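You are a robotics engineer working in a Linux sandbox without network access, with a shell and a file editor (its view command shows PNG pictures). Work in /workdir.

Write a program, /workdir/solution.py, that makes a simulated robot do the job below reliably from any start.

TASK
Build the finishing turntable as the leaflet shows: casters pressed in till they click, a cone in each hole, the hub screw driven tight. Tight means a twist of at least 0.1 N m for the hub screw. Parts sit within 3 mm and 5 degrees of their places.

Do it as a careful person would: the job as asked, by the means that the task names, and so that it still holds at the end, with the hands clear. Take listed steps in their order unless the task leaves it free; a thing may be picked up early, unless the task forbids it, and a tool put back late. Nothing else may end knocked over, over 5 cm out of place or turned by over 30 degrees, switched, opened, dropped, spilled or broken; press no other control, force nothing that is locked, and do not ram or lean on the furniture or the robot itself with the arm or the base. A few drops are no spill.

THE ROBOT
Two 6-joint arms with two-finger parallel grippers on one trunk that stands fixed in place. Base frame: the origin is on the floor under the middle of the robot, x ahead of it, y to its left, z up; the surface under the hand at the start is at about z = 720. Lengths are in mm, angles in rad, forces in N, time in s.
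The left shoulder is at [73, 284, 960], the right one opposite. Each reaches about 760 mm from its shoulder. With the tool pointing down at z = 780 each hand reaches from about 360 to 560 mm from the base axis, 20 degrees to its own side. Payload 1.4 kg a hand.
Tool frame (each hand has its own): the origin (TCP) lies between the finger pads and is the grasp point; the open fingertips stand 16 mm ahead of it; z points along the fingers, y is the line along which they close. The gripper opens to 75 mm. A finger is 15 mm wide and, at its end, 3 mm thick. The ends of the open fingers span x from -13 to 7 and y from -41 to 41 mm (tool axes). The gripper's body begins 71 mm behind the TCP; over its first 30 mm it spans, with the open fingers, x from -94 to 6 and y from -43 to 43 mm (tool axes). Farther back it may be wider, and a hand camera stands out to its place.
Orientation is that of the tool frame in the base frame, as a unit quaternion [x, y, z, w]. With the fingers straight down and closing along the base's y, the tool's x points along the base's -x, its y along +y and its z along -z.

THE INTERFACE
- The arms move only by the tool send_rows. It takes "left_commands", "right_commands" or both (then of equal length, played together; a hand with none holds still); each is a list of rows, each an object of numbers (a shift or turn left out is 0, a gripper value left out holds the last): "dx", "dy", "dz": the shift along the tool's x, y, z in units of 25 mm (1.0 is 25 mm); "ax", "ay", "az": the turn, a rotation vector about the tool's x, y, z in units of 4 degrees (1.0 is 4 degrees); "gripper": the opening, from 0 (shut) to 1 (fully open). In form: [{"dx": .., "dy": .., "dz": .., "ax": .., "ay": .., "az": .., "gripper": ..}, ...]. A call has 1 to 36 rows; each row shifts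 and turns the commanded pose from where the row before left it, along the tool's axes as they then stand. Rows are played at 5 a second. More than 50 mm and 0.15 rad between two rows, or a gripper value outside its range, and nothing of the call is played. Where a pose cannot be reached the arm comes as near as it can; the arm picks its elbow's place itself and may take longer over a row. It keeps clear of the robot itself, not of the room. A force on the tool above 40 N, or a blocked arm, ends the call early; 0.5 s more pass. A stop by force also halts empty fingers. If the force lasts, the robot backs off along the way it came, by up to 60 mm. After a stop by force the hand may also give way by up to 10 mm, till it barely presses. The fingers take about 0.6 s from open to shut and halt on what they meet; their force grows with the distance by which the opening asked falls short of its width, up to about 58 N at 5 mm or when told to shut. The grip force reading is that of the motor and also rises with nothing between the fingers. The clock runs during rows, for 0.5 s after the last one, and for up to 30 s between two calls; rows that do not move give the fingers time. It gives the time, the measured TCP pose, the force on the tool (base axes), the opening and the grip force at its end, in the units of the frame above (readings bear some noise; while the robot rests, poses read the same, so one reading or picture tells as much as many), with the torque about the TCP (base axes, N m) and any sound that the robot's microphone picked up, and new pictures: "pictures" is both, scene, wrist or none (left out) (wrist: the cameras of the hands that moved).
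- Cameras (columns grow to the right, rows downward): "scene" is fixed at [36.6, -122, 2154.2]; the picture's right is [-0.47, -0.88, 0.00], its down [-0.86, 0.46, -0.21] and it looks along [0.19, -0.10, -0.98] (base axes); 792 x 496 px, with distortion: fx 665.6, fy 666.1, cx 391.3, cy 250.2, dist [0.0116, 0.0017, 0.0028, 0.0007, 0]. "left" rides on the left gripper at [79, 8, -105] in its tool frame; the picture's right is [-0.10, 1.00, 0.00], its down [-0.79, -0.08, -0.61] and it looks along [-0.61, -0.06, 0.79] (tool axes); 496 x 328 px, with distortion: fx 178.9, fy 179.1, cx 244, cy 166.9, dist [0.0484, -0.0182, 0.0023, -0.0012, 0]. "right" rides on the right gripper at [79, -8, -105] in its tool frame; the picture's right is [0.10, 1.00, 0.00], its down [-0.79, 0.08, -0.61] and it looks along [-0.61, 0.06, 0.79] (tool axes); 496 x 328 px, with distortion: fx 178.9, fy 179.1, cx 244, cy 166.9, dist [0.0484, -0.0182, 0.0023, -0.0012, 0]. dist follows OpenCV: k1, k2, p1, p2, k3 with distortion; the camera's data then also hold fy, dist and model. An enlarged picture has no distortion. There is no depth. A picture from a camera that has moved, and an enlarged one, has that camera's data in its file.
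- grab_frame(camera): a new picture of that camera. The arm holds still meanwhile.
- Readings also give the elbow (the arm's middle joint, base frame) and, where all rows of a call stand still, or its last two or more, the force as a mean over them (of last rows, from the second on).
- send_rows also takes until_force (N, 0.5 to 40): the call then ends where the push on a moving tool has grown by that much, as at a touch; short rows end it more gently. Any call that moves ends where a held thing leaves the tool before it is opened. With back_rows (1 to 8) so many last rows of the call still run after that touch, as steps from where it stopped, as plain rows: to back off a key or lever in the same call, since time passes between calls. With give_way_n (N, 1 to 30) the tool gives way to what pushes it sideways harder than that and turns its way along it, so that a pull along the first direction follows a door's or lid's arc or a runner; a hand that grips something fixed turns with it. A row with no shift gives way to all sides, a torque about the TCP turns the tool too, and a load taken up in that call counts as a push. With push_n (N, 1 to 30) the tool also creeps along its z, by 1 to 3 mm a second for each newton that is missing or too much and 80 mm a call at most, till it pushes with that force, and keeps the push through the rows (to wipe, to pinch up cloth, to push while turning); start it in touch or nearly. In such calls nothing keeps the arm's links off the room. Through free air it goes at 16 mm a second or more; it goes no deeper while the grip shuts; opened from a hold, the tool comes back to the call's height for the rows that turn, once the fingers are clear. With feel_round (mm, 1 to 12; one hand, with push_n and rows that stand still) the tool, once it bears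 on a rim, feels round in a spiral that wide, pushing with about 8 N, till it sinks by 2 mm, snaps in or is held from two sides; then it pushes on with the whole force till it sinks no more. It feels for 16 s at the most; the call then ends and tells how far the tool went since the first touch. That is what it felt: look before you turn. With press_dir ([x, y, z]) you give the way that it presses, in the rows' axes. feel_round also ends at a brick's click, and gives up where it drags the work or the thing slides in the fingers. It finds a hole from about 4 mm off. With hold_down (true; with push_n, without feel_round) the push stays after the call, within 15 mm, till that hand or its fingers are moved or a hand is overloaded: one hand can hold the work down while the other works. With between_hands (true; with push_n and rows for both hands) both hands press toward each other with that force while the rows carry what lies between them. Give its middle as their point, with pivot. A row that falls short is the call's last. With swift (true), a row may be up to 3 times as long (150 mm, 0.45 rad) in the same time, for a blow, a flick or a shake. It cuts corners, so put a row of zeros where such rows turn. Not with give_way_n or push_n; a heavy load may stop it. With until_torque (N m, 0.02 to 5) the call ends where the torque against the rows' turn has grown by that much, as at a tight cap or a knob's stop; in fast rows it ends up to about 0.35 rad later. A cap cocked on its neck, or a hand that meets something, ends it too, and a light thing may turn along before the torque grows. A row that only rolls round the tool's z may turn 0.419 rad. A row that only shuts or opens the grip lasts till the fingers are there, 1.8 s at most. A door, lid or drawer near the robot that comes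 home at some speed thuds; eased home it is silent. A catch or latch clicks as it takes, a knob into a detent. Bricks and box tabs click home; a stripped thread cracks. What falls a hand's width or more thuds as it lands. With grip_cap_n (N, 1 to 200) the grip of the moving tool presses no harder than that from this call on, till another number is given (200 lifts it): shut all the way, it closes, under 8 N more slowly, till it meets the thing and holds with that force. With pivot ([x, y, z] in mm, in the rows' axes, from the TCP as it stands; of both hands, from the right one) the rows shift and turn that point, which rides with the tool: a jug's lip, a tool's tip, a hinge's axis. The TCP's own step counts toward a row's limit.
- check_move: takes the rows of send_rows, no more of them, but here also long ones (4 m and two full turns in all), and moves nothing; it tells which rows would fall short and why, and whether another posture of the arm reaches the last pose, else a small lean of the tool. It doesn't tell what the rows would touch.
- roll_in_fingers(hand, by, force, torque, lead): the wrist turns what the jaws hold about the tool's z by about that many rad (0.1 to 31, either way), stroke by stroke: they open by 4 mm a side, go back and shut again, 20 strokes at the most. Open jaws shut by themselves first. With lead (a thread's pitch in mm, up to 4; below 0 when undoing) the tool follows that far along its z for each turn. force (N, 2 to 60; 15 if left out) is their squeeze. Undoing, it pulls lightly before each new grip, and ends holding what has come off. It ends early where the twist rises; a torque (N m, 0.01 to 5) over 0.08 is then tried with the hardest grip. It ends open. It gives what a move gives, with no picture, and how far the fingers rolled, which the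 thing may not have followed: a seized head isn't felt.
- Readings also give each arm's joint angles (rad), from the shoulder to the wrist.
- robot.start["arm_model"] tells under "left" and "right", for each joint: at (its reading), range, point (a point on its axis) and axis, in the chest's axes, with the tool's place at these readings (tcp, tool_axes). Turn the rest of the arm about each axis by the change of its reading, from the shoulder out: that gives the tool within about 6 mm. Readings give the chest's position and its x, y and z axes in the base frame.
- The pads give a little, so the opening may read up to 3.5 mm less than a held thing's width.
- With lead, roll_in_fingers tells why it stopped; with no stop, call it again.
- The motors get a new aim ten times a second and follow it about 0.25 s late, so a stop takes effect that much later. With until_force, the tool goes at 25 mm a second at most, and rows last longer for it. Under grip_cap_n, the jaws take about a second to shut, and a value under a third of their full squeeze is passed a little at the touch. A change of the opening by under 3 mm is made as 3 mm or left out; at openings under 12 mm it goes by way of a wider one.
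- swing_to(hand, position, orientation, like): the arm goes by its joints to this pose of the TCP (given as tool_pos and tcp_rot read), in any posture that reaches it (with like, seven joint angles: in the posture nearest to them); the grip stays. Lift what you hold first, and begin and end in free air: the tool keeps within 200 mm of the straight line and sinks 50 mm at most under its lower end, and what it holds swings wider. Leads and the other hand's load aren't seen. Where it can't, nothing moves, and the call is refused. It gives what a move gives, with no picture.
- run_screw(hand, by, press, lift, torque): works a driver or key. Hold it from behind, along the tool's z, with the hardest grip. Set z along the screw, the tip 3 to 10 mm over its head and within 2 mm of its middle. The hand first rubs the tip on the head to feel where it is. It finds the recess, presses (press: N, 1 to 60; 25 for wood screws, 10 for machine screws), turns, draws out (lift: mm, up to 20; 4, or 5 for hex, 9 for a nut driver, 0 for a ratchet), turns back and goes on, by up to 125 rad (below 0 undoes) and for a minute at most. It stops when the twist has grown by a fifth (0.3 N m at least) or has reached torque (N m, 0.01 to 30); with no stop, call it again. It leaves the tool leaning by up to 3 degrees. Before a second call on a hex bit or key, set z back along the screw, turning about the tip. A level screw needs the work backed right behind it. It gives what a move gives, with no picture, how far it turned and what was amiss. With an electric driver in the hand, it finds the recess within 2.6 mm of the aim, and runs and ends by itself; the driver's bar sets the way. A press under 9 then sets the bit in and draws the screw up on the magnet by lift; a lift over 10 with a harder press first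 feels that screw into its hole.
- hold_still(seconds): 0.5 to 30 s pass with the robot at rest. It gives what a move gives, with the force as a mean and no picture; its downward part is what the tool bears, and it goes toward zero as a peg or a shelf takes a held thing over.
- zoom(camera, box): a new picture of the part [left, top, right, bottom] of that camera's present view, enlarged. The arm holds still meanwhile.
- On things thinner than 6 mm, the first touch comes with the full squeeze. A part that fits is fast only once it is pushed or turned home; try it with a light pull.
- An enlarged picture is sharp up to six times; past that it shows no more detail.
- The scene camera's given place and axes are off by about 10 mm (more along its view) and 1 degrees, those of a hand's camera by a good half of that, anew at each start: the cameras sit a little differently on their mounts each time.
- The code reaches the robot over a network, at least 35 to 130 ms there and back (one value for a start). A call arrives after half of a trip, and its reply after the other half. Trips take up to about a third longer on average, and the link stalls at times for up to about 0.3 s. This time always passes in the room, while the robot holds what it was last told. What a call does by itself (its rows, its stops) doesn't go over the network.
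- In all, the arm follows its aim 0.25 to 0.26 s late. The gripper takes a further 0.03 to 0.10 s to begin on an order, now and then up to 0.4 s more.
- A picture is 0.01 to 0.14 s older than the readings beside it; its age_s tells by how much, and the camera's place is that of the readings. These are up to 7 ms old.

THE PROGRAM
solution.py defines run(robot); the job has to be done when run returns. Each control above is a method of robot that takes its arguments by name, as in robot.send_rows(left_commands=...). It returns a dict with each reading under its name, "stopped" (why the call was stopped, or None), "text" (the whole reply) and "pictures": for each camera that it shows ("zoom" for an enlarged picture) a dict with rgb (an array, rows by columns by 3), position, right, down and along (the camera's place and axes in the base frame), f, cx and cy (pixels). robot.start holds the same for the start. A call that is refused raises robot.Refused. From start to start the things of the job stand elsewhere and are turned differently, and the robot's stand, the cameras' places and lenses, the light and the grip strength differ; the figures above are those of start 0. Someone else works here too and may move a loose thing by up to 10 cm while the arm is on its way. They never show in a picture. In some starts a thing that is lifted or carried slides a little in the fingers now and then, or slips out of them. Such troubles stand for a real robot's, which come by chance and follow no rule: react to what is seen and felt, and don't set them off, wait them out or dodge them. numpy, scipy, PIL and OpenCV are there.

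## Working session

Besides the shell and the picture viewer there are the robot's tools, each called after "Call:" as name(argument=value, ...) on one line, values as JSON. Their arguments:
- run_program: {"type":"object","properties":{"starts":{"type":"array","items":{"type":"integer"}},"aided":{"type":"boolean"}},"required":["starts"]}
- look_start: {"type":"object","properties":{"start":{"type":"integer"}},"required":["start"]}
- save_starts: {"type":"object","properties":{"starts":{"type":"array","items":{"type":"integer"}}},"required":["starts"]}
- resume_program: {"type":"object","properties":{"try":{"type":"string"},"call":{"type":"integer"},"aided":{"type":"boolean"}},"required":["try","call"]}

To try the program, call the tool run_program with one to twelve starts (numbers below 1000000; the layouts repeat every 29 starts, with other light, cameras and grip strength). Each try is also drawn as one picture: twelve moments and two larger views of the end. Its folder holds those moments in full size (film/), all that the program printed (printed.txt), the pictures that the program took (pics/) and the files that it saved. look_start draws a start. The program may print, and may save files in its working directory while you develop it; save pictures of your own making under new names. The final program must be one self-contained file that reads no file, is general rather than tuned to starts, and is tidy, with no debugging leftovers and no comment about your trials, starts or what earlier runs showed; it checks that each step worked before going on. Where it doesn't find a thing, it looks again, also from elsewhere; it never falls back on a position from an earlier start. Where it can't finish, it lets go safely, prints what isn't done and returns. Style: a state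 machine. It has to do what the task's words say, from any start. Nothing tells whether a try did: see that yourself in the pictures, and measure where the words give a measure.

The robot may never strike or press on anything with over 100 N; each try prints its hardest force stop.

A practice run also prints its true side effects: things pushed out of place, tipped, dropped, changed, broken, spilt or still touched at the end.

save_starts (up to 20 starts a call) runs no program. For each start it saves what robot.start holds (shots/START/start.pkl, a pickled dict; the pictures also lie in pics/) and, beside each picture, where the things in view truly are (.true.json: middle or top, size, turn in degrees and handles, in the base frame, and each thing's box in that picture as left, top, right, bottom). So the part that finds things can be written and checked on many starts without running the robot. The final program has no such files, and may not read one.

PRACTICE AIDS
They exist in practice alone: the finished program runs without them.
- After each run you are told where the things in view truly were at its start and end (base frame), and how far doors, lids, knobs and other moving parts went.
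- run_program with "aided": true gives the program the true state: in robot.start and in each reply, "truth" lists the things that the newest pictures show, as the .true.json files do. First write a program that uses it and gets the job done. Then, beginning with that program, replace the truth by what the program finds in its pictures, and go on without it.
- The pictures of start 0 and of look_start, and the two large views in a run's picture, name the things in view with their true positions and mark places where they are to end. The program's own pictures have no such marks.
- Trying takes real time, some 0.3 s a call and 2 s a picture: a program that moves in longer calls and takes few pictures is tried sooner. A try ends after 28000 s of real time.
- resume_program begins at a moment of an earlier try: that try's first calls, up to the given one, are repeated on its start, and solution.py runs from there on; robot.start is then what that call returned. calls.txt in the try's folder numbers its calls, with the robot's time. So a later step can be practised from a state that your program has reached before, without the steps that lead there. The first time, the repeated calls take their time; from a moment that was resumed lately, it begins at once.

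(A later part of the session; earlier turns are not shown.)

Call:
run_program(starts=[4], aided=true)

```text
start 4: the program ran to its end; ended at 1 s after 11 calls; force stops 0; side effects: none; picture: runs/004_start4/film.png
truly, at the start (base frame, mm): turntable base middle [539.0, -131.0, 753.0], turned 88.0 degrees; bronze sleeve middle [320.0, 202.0, 743.0], turned 74.0 degrees; turntable platter middle [566.0, 181.0, 734.0], turned 65.0 degrees; hub washer middle [302.0, -182.0, 724.0], turned -29.0 degrees; painting cone middle [450.0, -520.0, 743.0], turned -2.0 degrees; painting cone middle [440.0, -445.0, 743.0], turned -20.0 degrees; painting cone middle [658.0, -504.0, 743.0], turned 15.0 degrees; painting cone middle [304.0, -245.0, 743.0], turned -112.0 degrees; painting cone middle [489.0, -240.0, 740.0], turned 111.0 degrees; painting cone middle [598.0, -342.0, 740.0], turned 96.0 degrees; ball caster middle [411.0, -238.0, 732.0], turned -70.0 degrees; ball caster middle [418.0, -185.0, 732.0], turned -138.0 degrees; ball caster middle [544.0, -471.0, 732.0], turned -149.0 degrees; ball caster middle [327.0, -506.0, 732.0], turned -64.0 degrees; ball caster middle [342.0, -112.0, 732.0], turned -119.0 degrees; ball caster middle [293.0, -434.0, 732.0], turned -69.0 degrees
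truly, at the end (base frame, mm): turntable base middle [539.0, -131.0, 753.0], turned 88.0 degrees; bronze sleeve middle [320.0, 202.0, 743.0], turned 74.0 degrees; turntable platter middle [566.0, 181.0, 734.0], turned 65.0 degrees; hub washer middle [302.0, -182.0, 724.0], turned -29.0 degrees; painting cone middle [450.0, -520.0, 743.0], turned -2.0 degrees; painting cone middle [440.0, -445.0, 743.0], turned -20.0 degrees; painting cone middle [658.0, -504.0, 743.0], turned 15.0 degrees; painting cone middle [304.0, -245.0, 743.0], turned -112.0 degrees; painting cone middle [489.0, -240.0, 740.0], turned 111.0 degrees; painting cone middle [598.0, -342.0, 740.0], turned 96.0 degrees; ball caster middle [411.0, -238.0, 732.0], turned -70.0 degrees; ball caster middle [418.0, -185.0, 732.0], turned -138.0 degrees; ball caster middle [544.0, -471.0, 732.0], turned -149.0 degrees; ball caster middle [327.0, -506.0, 732.0], turned -64.0 degrees; ball caster middle [342.0, -112.0, 732.0], turned -119.0 degrees; ball caster middle [293.0, -434.0, 732.0], turned -69.0 degrees
095, 'rgb': (498, 792, 3)}
4.52 times; it has an f, cx and cy of its own
{'position': array([ 186.2,  103.3, 1824.1]), 'right': array([-0.5266, -0.8501,  0.    ]), 'down': array([-0.8009,  0.4961, -0.3352]), 'along': array([ 0.285 , -0.1765, -0.9421]), 'f': 3098.5, 'cx': 1471.0, 'cy': 499.7, 'age_s': 0.079, 'rgb': (498, 792, 3)}
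4.98 times; it has an f, cx and cy of its own
{'position': array([ 186.2,  103.3, 1824.1]), 'right': array([-0.5266, -0.8501,  0.    ]), 'down': array([-0.8009,  0.4961, -0.3352]), 'along': array([ 0.285 , -0.1765, -0.9421]), 'f': 2816.8, 'cx': 1012.3, 'cy': 634.7, 'age_s': 0.073, 'rgb': (498, 792, 3)}
4.52 times; it has an f, cx and cy of its own
{'position': array([ 186.2,  103.3, 1824.1]), 'right': array([-0.5266, -0.8501,  0.    ]), 'down': array([-0.8009,  0.4961, -0.3352]), 'along': array([ 0.285 , -0.1765, -0.9421]), 'f': 2478.8, 'cx': 202.2, 'cy': 757.5, 'age_s': 0.056, 'rgb': (498, 792, 3)}
3.98 times; it has an f, cx and cy of its own
{'position': array([ 186.2,  103.3, 1824.1]), 'right': array([-0.5266, -0.8501,  0.    ]), 'down': array([-0.8009,  0.4961, -0.3352]), 'along': array([ 0.285 , -0.1765, -0.9421]), 'f': 2837.5, 'cx': 629.5, 'cy': -408.2, 'age_s': 0.116, 'rgb': (498, 792, 3)}
4.56 times; it has an f, cx and cy of its own
{'position': array([ 186.2,  103.3, 1824.1]), 'right': array([-0.5266, -0.8501,  0.    ]), 'down': array([-0.8009,  0.4961, -0.3352]), 'along': array([ 0.285 , -0.1765, -0.9421]), 'f': 2297.9, 'cx': 382.3, 'cy': 296.1, 'age_s': 0.1, 'rgb': (498, 792, 3)}
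3.69 times; it has an f, cx and cy of its own
{'position': array([ 186.2,  103.3, 1824.1]), 'right': array([-0.5266, -0.8501,  0.    ]), 'down': array([-0.8009,  0.4961, -0.3352]), 'along': array([ 0.285 , -0.1765, -0.9421]), 'f': 2701.9, 'cx': 1073.3, 'cy': -20.1, 'age_s': 0.094, 'rgb': (498, 792, 3)}
4.34 times; it has an f, cx and cy of its own
{'position': array([ 186.2,  103.3, 1824.1]), 'right': array([-0.5266, -0.8501,  0.    ]), 'down': array([-0.8009,  0.4961, -0.3352]), 'along': array([ 0.285 , -0.1765, -0.9421]), 'f': 7761.8, 'cx': 1097.4, 'cy': -308.0, 'age_s': 0.077, 'rgb': (498, 792, 3)}
12.46 times; it has an f, cx and cy of its own
{'position': array([ 186.2,  103.3, 1824.1]), 'right': array([-0.5266, -0.8501,  0.    ]), 'down': array([-0.8009,  0.4961, -0.3352]), 'along': array([ 0.285 , -0.1765, -0.9421]), 'f': 2960.0, 'cx': -1.5, 'cy': 48.7, 'age_s': 0.061, 'rgb': (498, 792, 3)}
4.75 times; it has an f, cx and cy of its own
```

```bash
cd /workdir; ls -R runs/004_start4; cat runs/004_start4/calls.txt
```

```text
runs/004_start4:
calls.txt
film
film.png
pics
printed.txt
solution.py

runs/004_start4/film:
00_0s.png
01_0s.png
02_0s.png
03_0s.png
04_0s.png
05_0s.png
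06_1s.png
07_1s.png
08_1s.png
09_1s.png
10_1s.png
11_1s.png

runs/004_start4/pics:
000_left.json
000_left.png
000_right.json
000_right.png
000_scene.json
000_scene.png
001_zoom.json
001_zoom.png
002_zoom.json
002_zoom.png
003_zoom.json
003_zoom.png
004_zoom.json
004_zoom.png
005_zoom.json
005_zoom.png
006_zoom.json
006_zoom.png
007_zoom.json
007_zoom.png
008_zoom.json
008_zoom.png
009_zoom.json
009_zoom.png
010_zoom.json
010_zoom.png
011_zoom.json
011_zoom.png
1 0.1 s zoom
2 0.1 s zoom
3 0.1 s zoom
4 0.2 s zoom
5 0.3 s zoom
6 0.3 s zoom
7 0.4 s zoom
8 0.4 s zoom
9 0.5 s zoom
10 0.5 s zoom
11 0.6 s zoom
```

```bash
cd /workdir; cat > mont.py <<'E'
import sys, cv2, numpy as np
def mont(out, files, cols=2, size=None, label=True):
    ims=[]
    for f in files:
        im=cv2.imread(f) if isinstance(f,str) else f.copy()
        if size is None: size=(im.shape[1],im.shape[0])
        s=min(size[0]/im.shape[1],size[1]/im.shape[0])
        im=cv2.resize(im,None,fx=s,fy=s,interpolation=cv2.INTER_AREA if s<1 else cv2.INTER_CUBIC)
        c=np.zeros((size[1],size[0],3),np.uint8); c[:min(im.shape[0],size[1]),:min(im.shape[1],size[0])]=im[:size[1],:size[0]]
        if label and isinstance(f,str): cv2.putText(c,f.split('/')[-1][:-4],(4,14),0,0.45,(0,255,255),1)
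        ims.append(c)
    while len(ims)%cols: ims.append(np.zeros_like(ims[0]))
    cv2.imwrite(out,np.vstack([np.hstack(ims[i:i+cols]) for i in range(0,len(ims),cols)]))
if __name__=='__main__':
    out=sys.argv[1]; cols=int(sys.argv[2]); w=int(sys.argv[3]); files=sys.argv[4:]
    im=cv2.imread(files[0]); mont(out,files,cols,(w,int(w*im.shape[0]/im.shape[1])))
E
P=runs/004_start4/pics; python3 mont.py view/a.png 2 792 $P/00[2-5]_zoom.png; python3 mont.py view/b.png 2 792 $P/00[6-9]_zoom.png $P/01*_zoom.png
```

```text
(no output)
```

View /workdir/view/a.png

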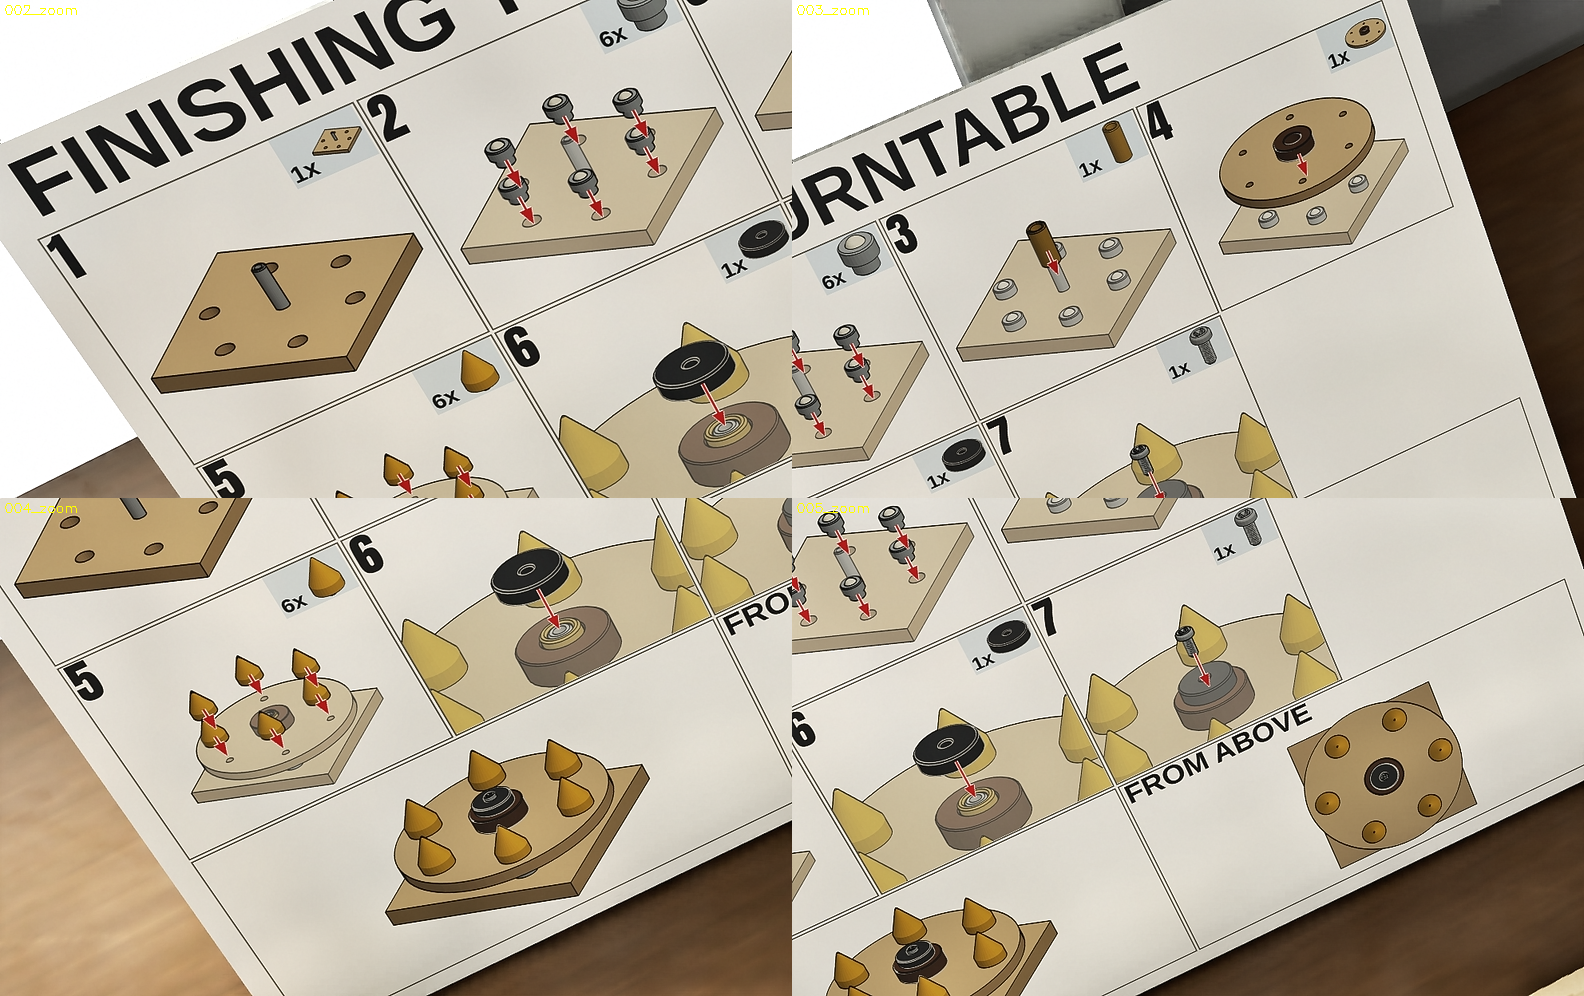

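View /workdir/view/b.png

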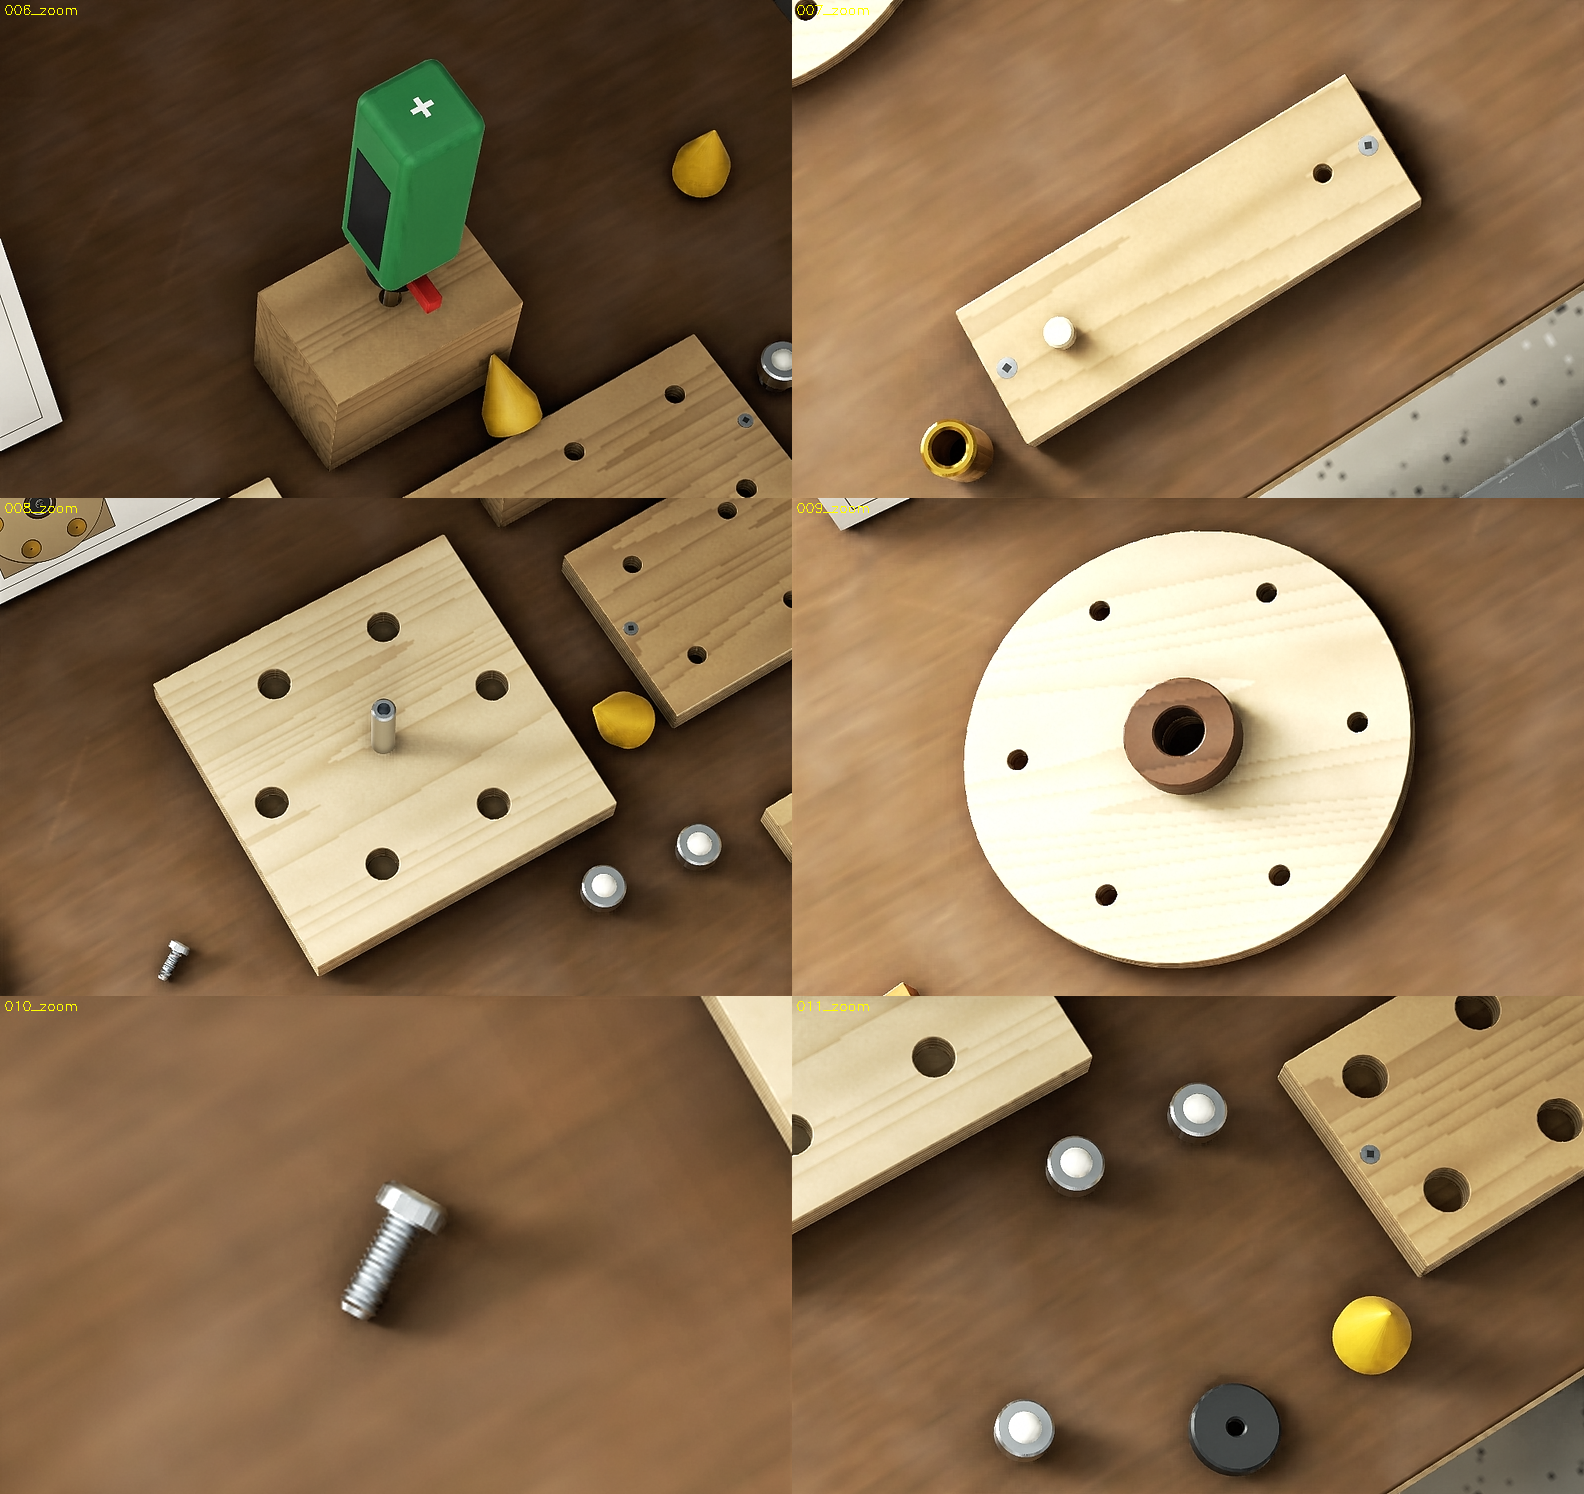

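```bash
cd /workdir; cat > kin.py <<'E'
import numpy as np
from scipy.spatial.transform import Rotation as Rot
J6=[0,1,3,4,5,6]
def fk(m,q,chest=np.array([0,0,960.])):
    R=np.eye(3); t=np.zeros(3); pts=[];axs=[]
    for i in J6:
        a=np.array(m['axis'][i]); a/=np.linalg.norm(a); p=np.array(m['point'][i])
        pts.append(R@p+t+chest); axs.append(R@a)
        Ri=Rot.from_rotvec(a*(q[i]-m['at'][i])).as_matrix()
        t=R@(p-Ri@p)+t; R=R@Ri
    return R@np.array(m['tcp'])+t+chest, R@np.array(m['tool_axes']).T, np.array(pts), np.array(axs)
E
python3 - <<'E'
import pickle,sys; sys.path.insert(0,'/workdir')
from kin import *
np.set_printoptions(precision=2,suppress=True,linewidth=200)
for s in (0,1,2,3):
    d=pickle.load(open(f'/workdir/shots/{s}/start.pkl','rb'))
    for h in ('left','right'):
        m=d['arm_model'][h]
        p,R,pts,axs=fk(m,m['at'])
        print(p,d[h+'_tool_pos'],np.degrees(Rot.from_matrix(R.T@Rot.from_quat(d[h+'_tcp_rot']).as_matrix()).as_rotvec()))
        p,R,pts,axs=fk(m,[0,0,0,np.pi/2,np.pi/2,np.pi/2,0])
        if s<2: print(h,p,R.round(3).tolist(),pts.round(1).tolist(),axs.round(3).tolist())
E
cat > solution.py <<'E'
import numpy as np, pickle, time, os
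from scipy.spatial.transform import Rotation as Rot
def run(robot):
    print(os.getcwd())
    log=[]
    def rec(tag,r):
        log.append((tag,{k:v for k,v in r.items() if k!='pictures'}))
        print(tag,r.get('time_s'),r.get('right_tool_pos'),r.get('right_tcp_rot'),r.get('right_contact_force'),r.get('right_grip_width'),r.get('right_grasp_force'),r['stopped'],round(time.time()-t0,2))
        return r
    t0=time.time()
    r=rec('hold',robot.hold_still(seconds=0.5)); print(r['text'])
    for k in range(3): rec('zero',robot.send_rows(right_commands=[{}],pictures='none'))
    for ax in ('dx','dy','dz'):
        for s in (1,-1):
            for k in range(8): r=rec(f'{ax}{s}',robot.send_rows(right_commands=[{ax:s*0.04}],pictures='none'))
    print(r['text'])
    for ax in ('dx','dy','dz'):
        for s in (1,-1):
            rec(f'big{ax}{s}',robot.send_rows(right_commands=[{ax:s*1.0}]*2,pictures='none'))
            rec('zero',robot.send_rows(right_commands=[{}]*3,pictures='none'))
    r=robot.zoom(camera='right',box=[0,0,496,328]); print(r['text'],r['pictures']['zoom']['rgb'].shape, r.keys())
    for g in (1,0.6,0.3,0.0):
        rec(f'g{g}',robot.send_rows(right_commands=[{'gripper':g}]*2,pictures='none'))
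        r=robot.zoom(camera='right',box=[154,107,334,227]); print(r['text'],r['pictures']['zoom']['rgb'].shape)
    r=robot.zoom(camera='right',box=[204,127,284,207]); print(r['text'],r['pictures']['zoom']['rgb'].shape)
    print(robot.check_move(right_commands=[{'dx':-20}])['text'])
    pickle.dump(log,open('log.pkl','wb'))
E
```

```text
[273.2 -11.9 943.3] [273.0, -11.9, 943.3] [ 0.03 -0.03  0.02]
left [ 280.98  300.04 1043.75] [[-1.0, -0.0, 0.0], [0.0, 1.0, -0.0], [-0.0, 0.0, -1.0]] [[60.0, 300.0, 919.1], [80.0, 300.0, 960.0], [80.0, 300.0, 1224.0], [325.0, 300.0, 1284.0], [364.4, 300.0, 1210.0], [325.0, 300.0, 1174.7]] [[0.0, 0.0, -1.0], [0.0, 1.0, 0.0], [0.0, 1.0, -0.0], [0.0, 1.0, -0.0], [1.0, 0.0, 0.0], [-0.0, 0.0, 1.0]]
[ 248.3 -302.6  972. ] [248.2, -302.5, 972.1] [ 0.   -0.05  0.  ]
right [ 281.02 -299.99 1043.71] [[-1.0, 0.0, 0.0], [-0.0, 1.0, -0.0], [-0.0, -0.0, -1.0]] [[60.0, -300.0, 919.1], [80.0, -300.0, 960.0], [80.0, -300.0, 1224.0], [325.0, -300.0, 1284.0], [364.6, -300.0, 1210.0], [325.0, -300.0, 1174.7]] [[0.0, 0.0, 1.0], [0.0, 1.0, 0.0], [0.0, 1.0, 0.0], [0.0, 1.0, 0.0], [-1.0, 0.0, -0.0], [0.0, -0.0, -1.0]]
[272.   28.3 970.6] [272.1, 28.3, 970.4] [ 0.03 -0.01  0.05]
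left [ 281.06  299.95 1043.76] [[-1.0, -0.0, -0.0], [-0.0, 1.0, -0.0], [-0.0, 0.0, -1.0]] [[60.0, 300.0, 919.1], [80.0, 300.0, 960.0], [80.1, 300.0, 1224.0], [325.0, 300.0, 1284.1], [364.5, 300.0, 1210.0], [325.0, 299.9, 1174.8]] [[0.0, 0.0, -1.0], [-0.0, 1.0, 0.0], [-0.0, 1.0, -0.0], [-0.0, 1.0, 0.0], [1.0, 0.0, 0.0], [0.0, 0.0, 1.0]]
[ 310.7 -312.8  977.8] [310.6, -312.7, 977.9] [ 0.02 -0.05  0.09]
right [ 281.   -299.96 1043.78] [[-1.0, 0.0, 0.0], [0.0, 1.0, -0.0], [-0.0, -0.0, -1.0]] [[60.0, -300.0, 919.1], [80.0, -299.9, 960.0], [79.9, -300.0, 1224.0], [325.0, -300.0, 1284.1], [364.5, -300.0, 1210.1], [325.0, -300.0, 1174.8]] [[0.0, 0.0, 1.0], [0.0, 1.0, 0.0], [0.0, 1.0, -0.0], [0.0, 1.0, -0.0], [-1.0, 0.0, -0.0], [0.0, -0.0, -1.0]]
[326.4  68.2 940.7] [326.3, 68.2, 940.7] [ 0.02 -0.03 -0.03]
[ 341.4 -196.6  939.3] [341.2, -196.7, 939.4] [0.05 0.04 0.06]
[308.4 130.7 988.4] [308.3, 130.8, 988.4] [ 0.03 -0.03  0.01]
[ 305.6 -131.6 1003.3] [305.6, -131.5, 1003.2] [ 0.02 -0.02  0.03]
```

Call:
run_program(starts=[4])

```text
start 4: the program ran to its end; ended at 57 s after 75 calls; force stops 0; side effects: none; picture: runs/005_start4/film.png
truly, at the start (base frame, mm): turntable base middle [539.0, -131.0, 753.0], turned 88.0 degrees; bronze sleeve middle [320.0, 202.0, 743.0], turned 74.0 degrees; turntable platter middle [566.0, 181.0, 734.0], turned 65.0 degrees; hub washer middle [302.0, -182.0, 724.0], turned -29.0 degrees; painting cone middle [450.0, -520.0, 743.0], turned -2.0 degrees; painting cone middle [440.0, -445.0, 743.0], turned -20.0 degrees; painting cone middle [658.0, -504.0, 743.0], turned 15.0 degrees; painting cone middle [304.0, -245.0, 743.0], turned -112.0 degrees; painting cone middle [489.0, -240.0, 740.0], turned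 111.0 degrees; painting cone middle [598.0, -342.0, 740.0], turned 96.0 degrees; ball caster middle [411.0, -238.0, 732.0], turned -70.0 degrees; ball caster middle [418.0, -185.0, 732.0], turned -138.0 degrees; ball caster middle [544.0, -471.0, 732.0], turned -149.0 degrees; ball caster middle [327.0, -506.0, 732.0], turned -64.0 degrees; ball caster middle [342.0, -112.0, 732.0], turned -119.0 degrees; ball caster middle [293.0, -434.0, 732.0], turned -69.0 degrees
truly, at the end (base frame, mm): turntable base middle [539.0, -131.0, 753.0], turned 88.0 degrees; bronze sleeve middle [320.0, 202.0, 743.0], turned 74.0 degrees; turntable platter middle [566.0, 181.0, 734.0], turned 65.0 degrees; hub washer middle [302.0, -182.0, 724.0], turned -29.0 degrees; painting cone middle [450.0, -520.0, 743.0], turned -2.0 degrees; painting cone middle [440.0, -445.0, 743.0], turned -20.0 degrees; painting cone middle [658.0, -504.0, 743.0], turned 15.0 degrees; painting cone middle [304.0, -245.0, 743.0], turned -112.0 degrees; painting cone middle [489.0, -240.0, 740.0], turned 111.0 degrees; painting cone middle [598.0, -342.0, 740.0], turned 96.0 degrees; ball caster middle [411.0, -238.0, 732.0], turned -70.0 degrees; ball caster middle [418.0, -185.0, 732.0], turned -138.0 degrees; ball caster middle [544.0, -471.0, 732.0], turned -149.0 degrees; ball caster middle [327.0, -506.0, 732.0], turned -64.0 degrees; ball caster middle [342.0, -112.0, 732.0], turned -119.0 degrees; ball caster middle [293.0, -434.0, 732.0], turned -69.0 degrees
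ght_joint angles: [-0.26, 0.222, 0.0, 1.749, 1.169, 1.583, -0.274]
right_elbow: [135.8, -320.0, 1218.1]
right joints allow a turn about the tool's z of: [2.443, -1.745]
chest position: [-0.2, -0.0, 959.9]
chest axes: [[1.0, 0.0, 0.0], [0.0, 1.0, 0.0], [0.0, 0.0, 1.0]]
bigdx1 40.5 [284.0, -387.7, 938.9] [-0.003, 1.0, -0.004, -0.01] [1.7, 0.4, 0.9] 74.9 0.0 None 37.73
zero 41.6 [285.1, -388.4, 938.0] [-0.006, 1.0, -0.004, -0.007] [1.8, -0.1, 0.6] 74.9 0.0 None 38.57
bigdx-1 42.6 [329.0, -390.3, 937.7] [-0.013, 1.0, -0.008, 0.004] [-3.0, 0.8, -1.0] 74.9 0.1 None 39.26
zero 43.7 [328.2, -389.9, 938.1] [-0.011, 1.0, -0.007, 0.002] [-3.2, 0.2, -0.9] 74.9 0.0 None 40.98
bigdy1 44.7 [333.5, -340.9, 935.2] [-0.021, 1.0, -0.004, -0.005] [3.3, -0.7, 0.6] 74.9 0.1 None 41.64
zero 45.9 [332.7, -339.7, 934.7] [-0.013, 1.0, -0.005, -0.006] [3.1, -1.1, 0.8] 74.9 0.1 None 42.58
bigdy-1 46.8 [330.6, -386.9, 940.3] [0.004, 1.0, -0.008, 0.005] [-2.1, 0.7, 0.2] 74.9 0.1 None 43.43
zero 48.0 [329.9, -387.6, 940.1] [-0.004, 1.0, -0.007, 0.004] [-2.5, 1.1, -1.0] 74.9 0.0 None 44.2
bigdz1 48.9 [328.7, -387.1, 897.2] [-0.004, 1.0, -0.005, -0.004] [0.4, -0.6, 0.5] 74.9 0.1 None 46.05
zero 50.1 [333.6, -388.3, 896.3] [-0.004, 1.0, -0.008, 0.005] [-0.5, -0.3, 0.5] 74.9 0.1 None 46.91
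bigdz-1 51.0 [333.8, -387.9, 928.1] [-0.005, 1.0, -0.005, -0.004] [0.6, 0.2, -0.4] 74.9 0.0 None 47.74
zero 52.2 [329.1, -386.6, 929.3] [-0.005, 1.0, -0.003, -0.014] [-1.7, 1.2, -1.0] 74.9 0.0 None 48.72
0.97 times; it has an f, cx and cy of its own (324, 496, 3) dict_keys(['stopped', 'text', '0.97 times; it has an f, cx and cy of its own', 'pictures'])
g1 53.2 [329.2, -386.6, 929.4] [-0.005, 1.0, -0.003, -0.014] [-0.1, 0.6, -1.7] 74.9 0.1 None 50.36
2.72 times; it has an f, cx and cy of its own (324, 496, 3)
g0.6 54.4 [329.4, -386.6, 929.6] [-0.005, 1.0, -0.003, -0.013] [0.8, 0.2, -0.9] 45.0 0.0 None 52.43
2.72 times; it has an f, cx and cy of its own (324, 496, 3)
g0.3 55.6 [329.5, -386.5, 929.7] [-0.005, 1.0, -0.003, -0.013] [-0.4, 0.9, -1.4] 23.0 0.0 None 53.99
2.72 times; it has an f, cx and cy of its own (324, 496, 3)
g0.0 56.8 [329.6, -386.6, 929.9] [-0.005, 1.0, -0.003, -0.013] [0.1, -0.2, -1.4] 0.0 44.6 None 55.87
2.72 times; it has an f, cx and cy of its own (324, 496, 3)
4.07 times; it has an f, cx and cy of its own (324, 496, 3)
right hand would fall short: row 1 (row 1: joint 4 at its end (1 is at the shoulder); short by 354.0 mm and 0.0 rad; no clear posture reaches the last pose from here)
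```

```bash
cd /workdir; R=runs/005_start4; ls $R $R/pics; head -75 $R/printed.txt | cut -c1-150; python3 mont.py view/a.png 3 496 $R/pics/*zoom.png
```

```text
runs/005_start4:
calls.txt
film
film.png
log.pkl
pics
printed.txt
solution.py

runs/005_start4/pics:
000_left.json
000_left.png
000_right.json
000_right.png
000_scene.json
000_scene.png
074_zoom.json
074_zoom.png
077_zoom.json
077_zoom.png
079_zoom.json
079_zoom.png
081_zoom.json
081_zoom.png
083_zoom.json
083_zoom.png
084_zoom.json
084_zoom.png
/workdir/runs/005_start4
hold 1.1 [332.5, -388.4, 940.8] [-0.009, 1.0, -0.006, -0.001] [0.2, -0.4, 0.9] 74.9 0.0 None 0.86
time_s: 1.1
left_tool_pos: [402.5, 370.2, 935.0]
left_tcp_rot: [-0.007, 1.0, 0.003, -0.016]
left_contact_force: [0.2, 0.4, -0.1]
left_mean force: [0.14, -0.21, -0.07]
left_ft_torque: [0.01, 0.0, 0.02]
left_grip_width: 74.9
left_grasp_force: 0.1
left_joint angles: [-0.176, 0.508, 0.0, 1.37, 1.295, 1.581, -0.162]
left_elbow: [205.9, 326.1, 1191.1]
right_tool_pos: [332.5, -388.4, 940.8]
right_tcp_rot: [-0.009, 1.0, -0.006, -0.001]
right_contact_force: [0.2, -0.4, 0.9]
right_mean force: [-0.09, -0.01, -0.1]
right_ft_torque: [-0.01, 0.0, 0.02]
right_grip_width: 74.9
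right_grasp_force: 0.0
right_joint angles: [-0.264, 0.223, 0.0, 1.733, 1.183, 1.583, -0.281]
right_elbow: [135.9, -320.1, 1216.8]
chest position: [-0.2, -0.0, 959.9]
chest axes: [[1.0, 0.0, 0.0], [0.0, 1.0, 0.0], [0.0, 0.0, 1.0]]
zero 1.8 [332.5, -388.4, 940.8] [-0.009, 1.0, -0.006, -0.001] [0.6, -0.2, 0.5] 74.9 0.1 None 1.46
zero 2.6 [332.5, -388.4, 940.8] [-0.009, 1.0, -0.006, -0.001] [0.3, -0.3, -0.6] 74.9 0.0 None 2.1
zero 3.3 [332.5, -388.4, 940.8] [-0.009, 1.0, -0.006, -0.001] [-0.5, -0.2, -0.6] 74.9 0.1 None 2.78
dx1 4.1 [332.5, -388.4, 940.8] [-0.009, 1.0, -0.006, -0.001] [0.0, -0.4, -0.8] 74.9 0.0 None 3.58
dx1 4.8 [332.6, -388.7, 940.8] [-0.009, 1.0, -0.006, -0.001] [0.3, -0.2, 0.6] 74.9 0.1 None 4.23
dx1 5.6 [332.3, -388.9, 941.0] [-0.008, 1.0, -0.006, -0.001] [1.5, 0.2, 0.7] 74.9 0.1 None 4.91
dx1 6.3 [332.0, -388.9, 940.8] [-0.008, 1.0, -0.006, -0.002] [1.9, 0.3, 0.8] 74.9 0.1 None 6.53
dx1 7.1 [329.9, -388.4, 939.0] [-0.008, 1.0, -0.005, -0.005] [3.0, 0.0, 0.2] 74.9 0.0 None 7.19
dx1 7.8 [328.1, -388.0, 938.1] [-0.008, 1.0, -0.004, -0.008] [1.9, 0.4, 0.5] 74.9 0.0 None 7.85
dx1 8.6 [327.2, -387.8, 937.2] [-0.008, 1.0, -0.004, -0.01] [2.5, -0.4, 1.0] 74.9 0.1 None 8.52
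dx1 9.3 [326.9, -387.8, 937.1] [-0.008, 1.0, -0.004, -0.01] [2.4, -1.3, -0.5] 74.9 0.1 None 9.09
dx-1 10.1 [326.9, -387.9, 937.1] [-0.008, 1.0, -0.004, -0.01] [2.4, -1.2, -0.3] 74.9 0.0 None 9.64
dx-1 10.9 [326.7, -387.8, 937.0] [-0.008, 1.0, -0.004, -0.01] [0.6, 0.2, -0.5] 74.9 0.1 None 10.29
dx-1 11.6 [326.5, -387.8, 937.0] [-0.008, 1.0, -0.004, -0.01] [1.1, 0.2, -0.3] 74.9 0.1 None 11.81
dx-1 12.4 [326.6, -387.6, 937.0] [-0.008, 1.0, -0.004, -0.01] [1.6, 0.1, -0.2] 74.9 0.0 None 12.42
dx-1 13.1 [326.6, -387.5, 936.9] [-0.008, 1.0, -0.004, -0.01] [0.4, -0.3, -0.3] 74.9 0.0 None 13.07
dx-1 13.9 [326.6, -387.4, 936.8] [-0.008, 1.0, -0.004, -0.01] [-1.2, 1.1, -2.0] 74.9 0.1 None 13.74
dx-1 14.6 [326.8, -387.6, 936.8] [-0.008, 1.0, -0.004, -0.01] [-1.2, 0.8, -0.8] 74.9 0.0 None 14.26
dx-1 15.4 [326.9, -387.5, 936.8] [-0.008, 1.0, -0.004, -0.01] [-1.8, -0.6, -1.8] 74.9 0.0 None 14.78
dy1 16.1 [327.3, -387.2, 936.8] [-0.009, 1.0, -0.004, -0.01] [-1.9, -0.7, -1.3] 74.9 0.0 None 15.27
dy1 16.9 [327.7, -386.4, 937.2] [-0.01, 1.0, -0.004, -0.009] [-0.7, -0.2, -1.0] 74.9 0.1 None 16.96
dy1 17.7 [327.7, -386.2, 937.3] [-0.01, 1.0, -0.004, -0.009] [-2.2, 0.5, -2.2] 74.9 0.1 None 17.76
dy1 18.4 [327.9, -386.2, 937.4] [-0.01, 1.0, -0.004, -0.009] [-0.6, -0.4, -0.5] 74.9 0.1 None 18.56
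dy1 19.2 [328.0, -386.0, 937.4] [-0.011, 1.0, -0.004, -0.009] [-1.5, -0.5, -1.3] 74.9 0.1 None 19.14
dy1 19.9 [328.1, -386.0, 937.4] [-0.011, 1.0, -0.004, -0.009] [-0.6, -0.6, -2.3] 74.9 0.1 None 19.67
dy1 20.7 [328.5, -384.6, 937.5] [-0.011, 1.0, -0.004, -0.009] [-0.7, -0.8, -0.9] 74.9 0.2 None 20.27
dy1 21.4 [329.2, -382.9, 937.5] [-0.011, 1.0, -0.004, -0.009] [0.4, -0.2, 0.5] 74.9 0.2 None 20.87
dy-1 22.2 [329.0, -382.9, 937.6] [-0.011, 1.0, -0.004, -0.009] [-0.5, -0.5, -1.1] 74.9 0.0 None 22.26
dy-1 22.9 [328.9, -383.4, 937.6] [-0.01, 1.0, -0.004, -0.009] [-0.8, 0.7, -0.7] 74.9 0.1 None 22.75
dy-1 23.7 [328.9, -383.4, 937.6] [-0.01, 1.0, -0.004, -0.009] [-0.9, -0.3, -0.7] 74.9 0.1 None 23.22
dy-1 24.4 [328.8, -383.7, 937.7] [-0.01, 1.0, -0.004, -0.009] [-0.2, 0.4, -0.3] 74.9 0.0 None 23.86
dy-1 25.2 [329.0, -384.3, 937.5] [-0.009, 1.0, -0.004, -0.009] [-0.8, -0.6, -1.0] 74.9 0.0 None 24.47
dy-1 25.9 [329.1, -384.3, 937.6] [-0.009, 1.0, -0.004, -0.008] [-0.9, 0.4, -0.2] 74.9 0.0 None 25.08
dy-1 26.7 [329.0, -384.7, 937.6] [-0.008, 1.0, -0.004, -0.009] [-1.3, -0.2, -0.9] 74.9 0.0 None 25.65
dy-1 27.5 [329.0, -384.8, 937.6] [-0.008, 1.0, -0.004, -0.008] [-1.7, 0.7, -0.6] 74.9 0.1 None 27.01
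dz1 28.2 [328.9, -384.9, 937.8] [-0.008, 1.0, -0.004, -0.008] [-0.6, 1.6, -1.3] 74.9 0.1 None 27.48
dz1 29.0 [329.0, -385.6, 937.6] [-0.007, 1.0, -0.004, -0.007] [-0.8, 0.9, -1.2] 74.9 0.0 None 27.96
dz1 29.7 [329.2, -385.6, 937.6] [-0.007, 1.0, -0.004, -0.007] [-0.4, 1.1, 0.8] 74.9 0.0 None 28.43
dz1 30.5 [329.7, -385.8, 937.3] [-0.007, 1.0, -0.004, -0.006] [-0.3, -0.1, 0.2] 74.9 0.1 None 28.9
dz1 31.2 [330.4, -386.0, 937.3] [-0.007, 1.0, -0.005, -0.004] [-0.9, 0.1, 0.1] 74.9 0.0 None 29.37
dz1 32.0 [330.8, -386.1, 937.2] [-0.007, 1.0, -0.005, -0.003] [0.7, 0.7, 0.4] 74.9 0.0 None 29.82
dz1 32.7 [332.0, -386.8, 937.0] [-0.007, 1.0, -0.006, -0.001] [1.0, 0.8, 0.2] 74.9 0.0 None 31.32
dz1 33.5 [333.2, -387.0, 936.7] [-0.007, 1.0, -0.007, 0.001] [0.3, 0.3, 0.4] 74.9 0.0 None 31.95
dz-1 34.2 [333.2, -387.0, 936.7] [-0.007, 1.0, -0.007, 0.001] [0.0, 0.5, 1.3] 74.9 0.0 None 32.56
dz-1 35.0 [333.0, -387.0, 936.7] [-0.007, 1.0, -0.007, 0.001] [1.8, 0.4, 0.9] 74.9 0.0 None 33.02
dz-1 35.8 [332.9, -386.9, 936.7] [-0.007, 1.0, -0.006, 0.001] [0.7, -0.7, 0.2] 74.9 0.0 None 33.5
dz-1 36.5 [332.8, -386.8, 936.8] [-0.007, 1.0, -0.006, 0.0] [-0.5, -0.7, 0.3] 74.9 0.1 None 33.97
dz-1 37.3 [332.4, -386.8, 936.9] [-0.007, 1.0, -0.006, 0.0] [-1.2, 0.7, -1.4] 74.9 0.2 None 34.43
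dz-1 38.0 [332.4, -386.7, 936.9] [-0.007, 1.0, -0.006, 0.0] [-1.1, -0.2, -1.6] 74.9 0.0 None 35.9
dz-1 38.8 [332.4, -386.7, 936.9] [-0.007, 1.0, -0.006, 0.0] [-1.1, 0.3, 0.1] 74.9 0.1 None 36.49
dz-1 39.5 [331.9, -386.7, 937.2] [-0.007, 1.0, -0.006, -0.001] [-0.3, 0.0, -1.4] 74.9 0.0 None 36.98
time_s: 39.5
```

View /workdir/view/a.png

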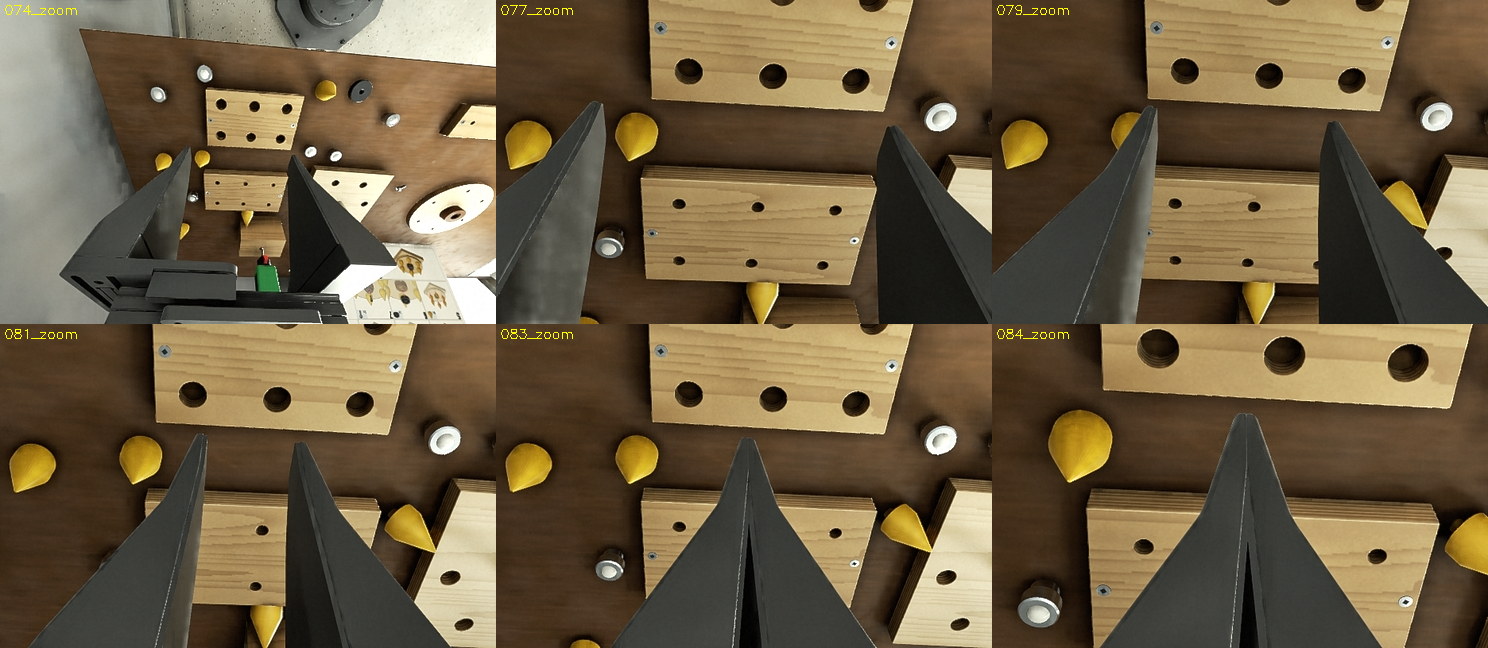

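```bash
cd /workdir; mkdir -p exp; cat > exp/lib0.py <<'E'
import numpy as np, pickle, time, os, cv2
from scipy.spatial.transform import Rotation as Rot
np.set_printoptions(precision=3,suppress=True,linewidth=200)
SIDE={'left':1.0,'right':-1.0}
UPPER=264.0; FORE=np.hypot(245,60); FORE_A=np.arctan2(60,245); WRIST=74.0; TOOL=np.array([44.0,0,166.25])
def rx(a): c,s=np.cos(a),np.sin(a); return np.array([[1,0,0],[0,c,-s],[0,s,c]])
def ry(a): c,s=np.cos(a),np.sin(a); return np.array([[c,0,s],[0,1,0],[-s,0,c]])
def rz(a): c,s=np.cos(a),np.sin(a); return np.array([[c,-s,0],[s,c,0],[0,0,1]])
DOWN=np.diag([-1.,1,-1])
def fk(h,q):
    s=SIDE[h]; R=rz(-s*q[0]); p=np.array([60,300*s,960.])+R@[20,0,0]
    R=R@ry(q[1]); p=p+R@[0,0,UPPER]
    R=R@ry(q[2]-np.pi/2); p=p+R@[245,0,60]
    R=R@ry(q[3]-np.pi/2); p=p+R@[0,0,-WRIST]
    R=R@rx(s*(q[4]-np.pi/2))@rz(s*q[5])@DOWN
    return p+R@TOOL,R
def ik(h,p,R):
    s=SIDE[h]; w=p-R@TOOL-[60,300*s,960]
    a=np.arctan2(w[1],w[0]); M=rz(-a)@R@DOWN
    b=np.arcsin(-M[1,2]); ph=np.arctan2(M[0,2],M[2,2]); c=np.arctan2(M[1,0],M[1,1])
    u=np.hypot(w[0],w[1])-20+WRIST*np.sin(ph); v=w[2]+WRIST*np.cos(ph); d=np.hypot(u,v)
    k=(d*d-UPPER**2-FORE**2)/(2*UPPER*FORE)
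    if abs(k)>1: return None
    e=np.arccos(k); q2=np.arctan2(u,v)-np.arctan2(FORE*np.sin(e),UPPER+FORE*k); q3=e+FORE_A
    return np.array([-s*a,q2,q3,ph+np.pi-q2-q3,s*b+np.pi/2,s*c])
LO=np.array([-2.583,-1.535,0.035,-1.535,0.035,-2.059]); HI=np.array([3.019,2.059,3.054,1.535,3.106,2.059])
def ok(q,m=0.03): return q is not None and (q>LO+m).all() and (q<HI-m).all()
def ori(yaw,pitch,side=0): return rz(np.radians(yaw))@ry(-np.radians(pitch))@rx(np.radians(side))@DOWN
class Bot:
    def __init__(s,robot):
        s.r=robot; s.log=[]; s.last=robot.start; s.cmd={h:s.meas(h) for h in SIDE}; s.t0=time.time(); s.n=0
    def meas(s,h): return np.array(s.last[h+'_tool_pos']),Rot.from_quat(s.last[h+'_tcp_rot']).as_matrix()
    def q(s,h): return ik(h,*s.meas(h))
    def rec(s,tag,r):
        if 'time_s' in r: s.last=r
        s.log.append((tag,{k:v for k,v in r.items()},{h:s.cmd[h] for h in SIDE},{k:v for k,v in s.last.items() if k not in('pictures','truth')}))
        return r
    def swing(s,h,p,R):
        q=ik(h,np.array(p,float),R)
        r=s.r.swing_to(hand=h,position=list(map(float,p)),orientation=Rot.from_matrix(R).as_quat().tolist(),like=[q[0],q[1],0,q[2],q[3],q[4],q[5]])
        s.cmd[h]=(np.array(p,float),R); return s.rec('swing',r)
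    def rows(s,h,poses,g=None):
        out=[]; p0,R0=s.cmd[h]
        for p,R in poses:
            d=R0.T@(p-p0)/25; a=np.degrees(Rot.from_matrix(R0.T@R).as_rotvec())/4
            row=dict(zip(('dx','dy','dz','ax','ay','az'),map(float,[*d,*a])))
            if g is not None: row['gripper']=g
            out.append(row); p0,R0=p,R
        s.cmd[h]=(p0,R0); return out
    def send(s,tag,g=None,kw={},**poses):
        k={h+'_commands':s.rows(h,ps,g) for h,ps in poses.items()}
        return s.rec(tag,s.r.send_rows(pictures='none',**k,**kw))
    def line(s,h,p,R,step=40,ang=0.14):
        p0,R0=s.cmd[h]; rv=Rot.from_matrix(R0.T@R).as_rotvec()
        n=max(1,int(np.ceil(max(np.linalg.norm(p-p0)/step,np.linalg.norm(rv)/ang))))
        return [(p0+(p-p0)*k/n,R0@Rot.from_rotvec(rv*k/n).as_matrix()) for k in range(1,n+1)]
    def zoom(s,cam,box,tag='zoom'): return s.rec(tag,s.r.zoom(camera=cam,box=[float(b) for b in box]))['pictures']['zoom']
    def save(s): pickle.dump((s.r.start,s.log),open('log.pkl','wb'))
CAM={'left':np.array([79,8,-105.]),'right':np.array([79,-8,-105.])}
def truth(st,name): return [t for t in st['truth'] if name in t['name']]
E
cat > exp/e2.py <<'E'
def run(robot):
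    b=Bot(robot)
    try: go(b)
    finally: b.save()
def go(b):
    print(time.time(), type(b.r.start['truth']), str(b.r.start['truth'])[:300])
    for h in SIDE: print(b.q(h),b.last[h+'_joint angles'])
    for P,pitch in (([400,250,860],0),([580,200,860],25)):
        for h in SIDE:
            b.swing(h,[P[0],P[1]*SIDE[h],P[2]],ori(0,pitch)); print(h,b.last['time_s'],ik(h,*b.cmd[h])-b.q(h))
        q0={h:ik(h,*b.cmd[h]) for h in SIDE}
        for off in [0.01,0.02,0.03,0.04,0.045,0.05,0.04,0.03,0.02,0.01,0,-0.005,-0.01,-0.02,-0.022,-0.024,-0.026,0.04,-0.04,0.02,0]:
            b.send('hy',**{h:[fk(h,q0[h]+off)] for h in SIDE})
            print(off,*[(b.q(h)-q0[h])*1000 for h in SIDE],b.last['right_contact_force'])
    print(time.time(),b.last['time_s'])
E
cat exp/lib0.py exp/e2.py > solution.py
```

```text
(no output)
```

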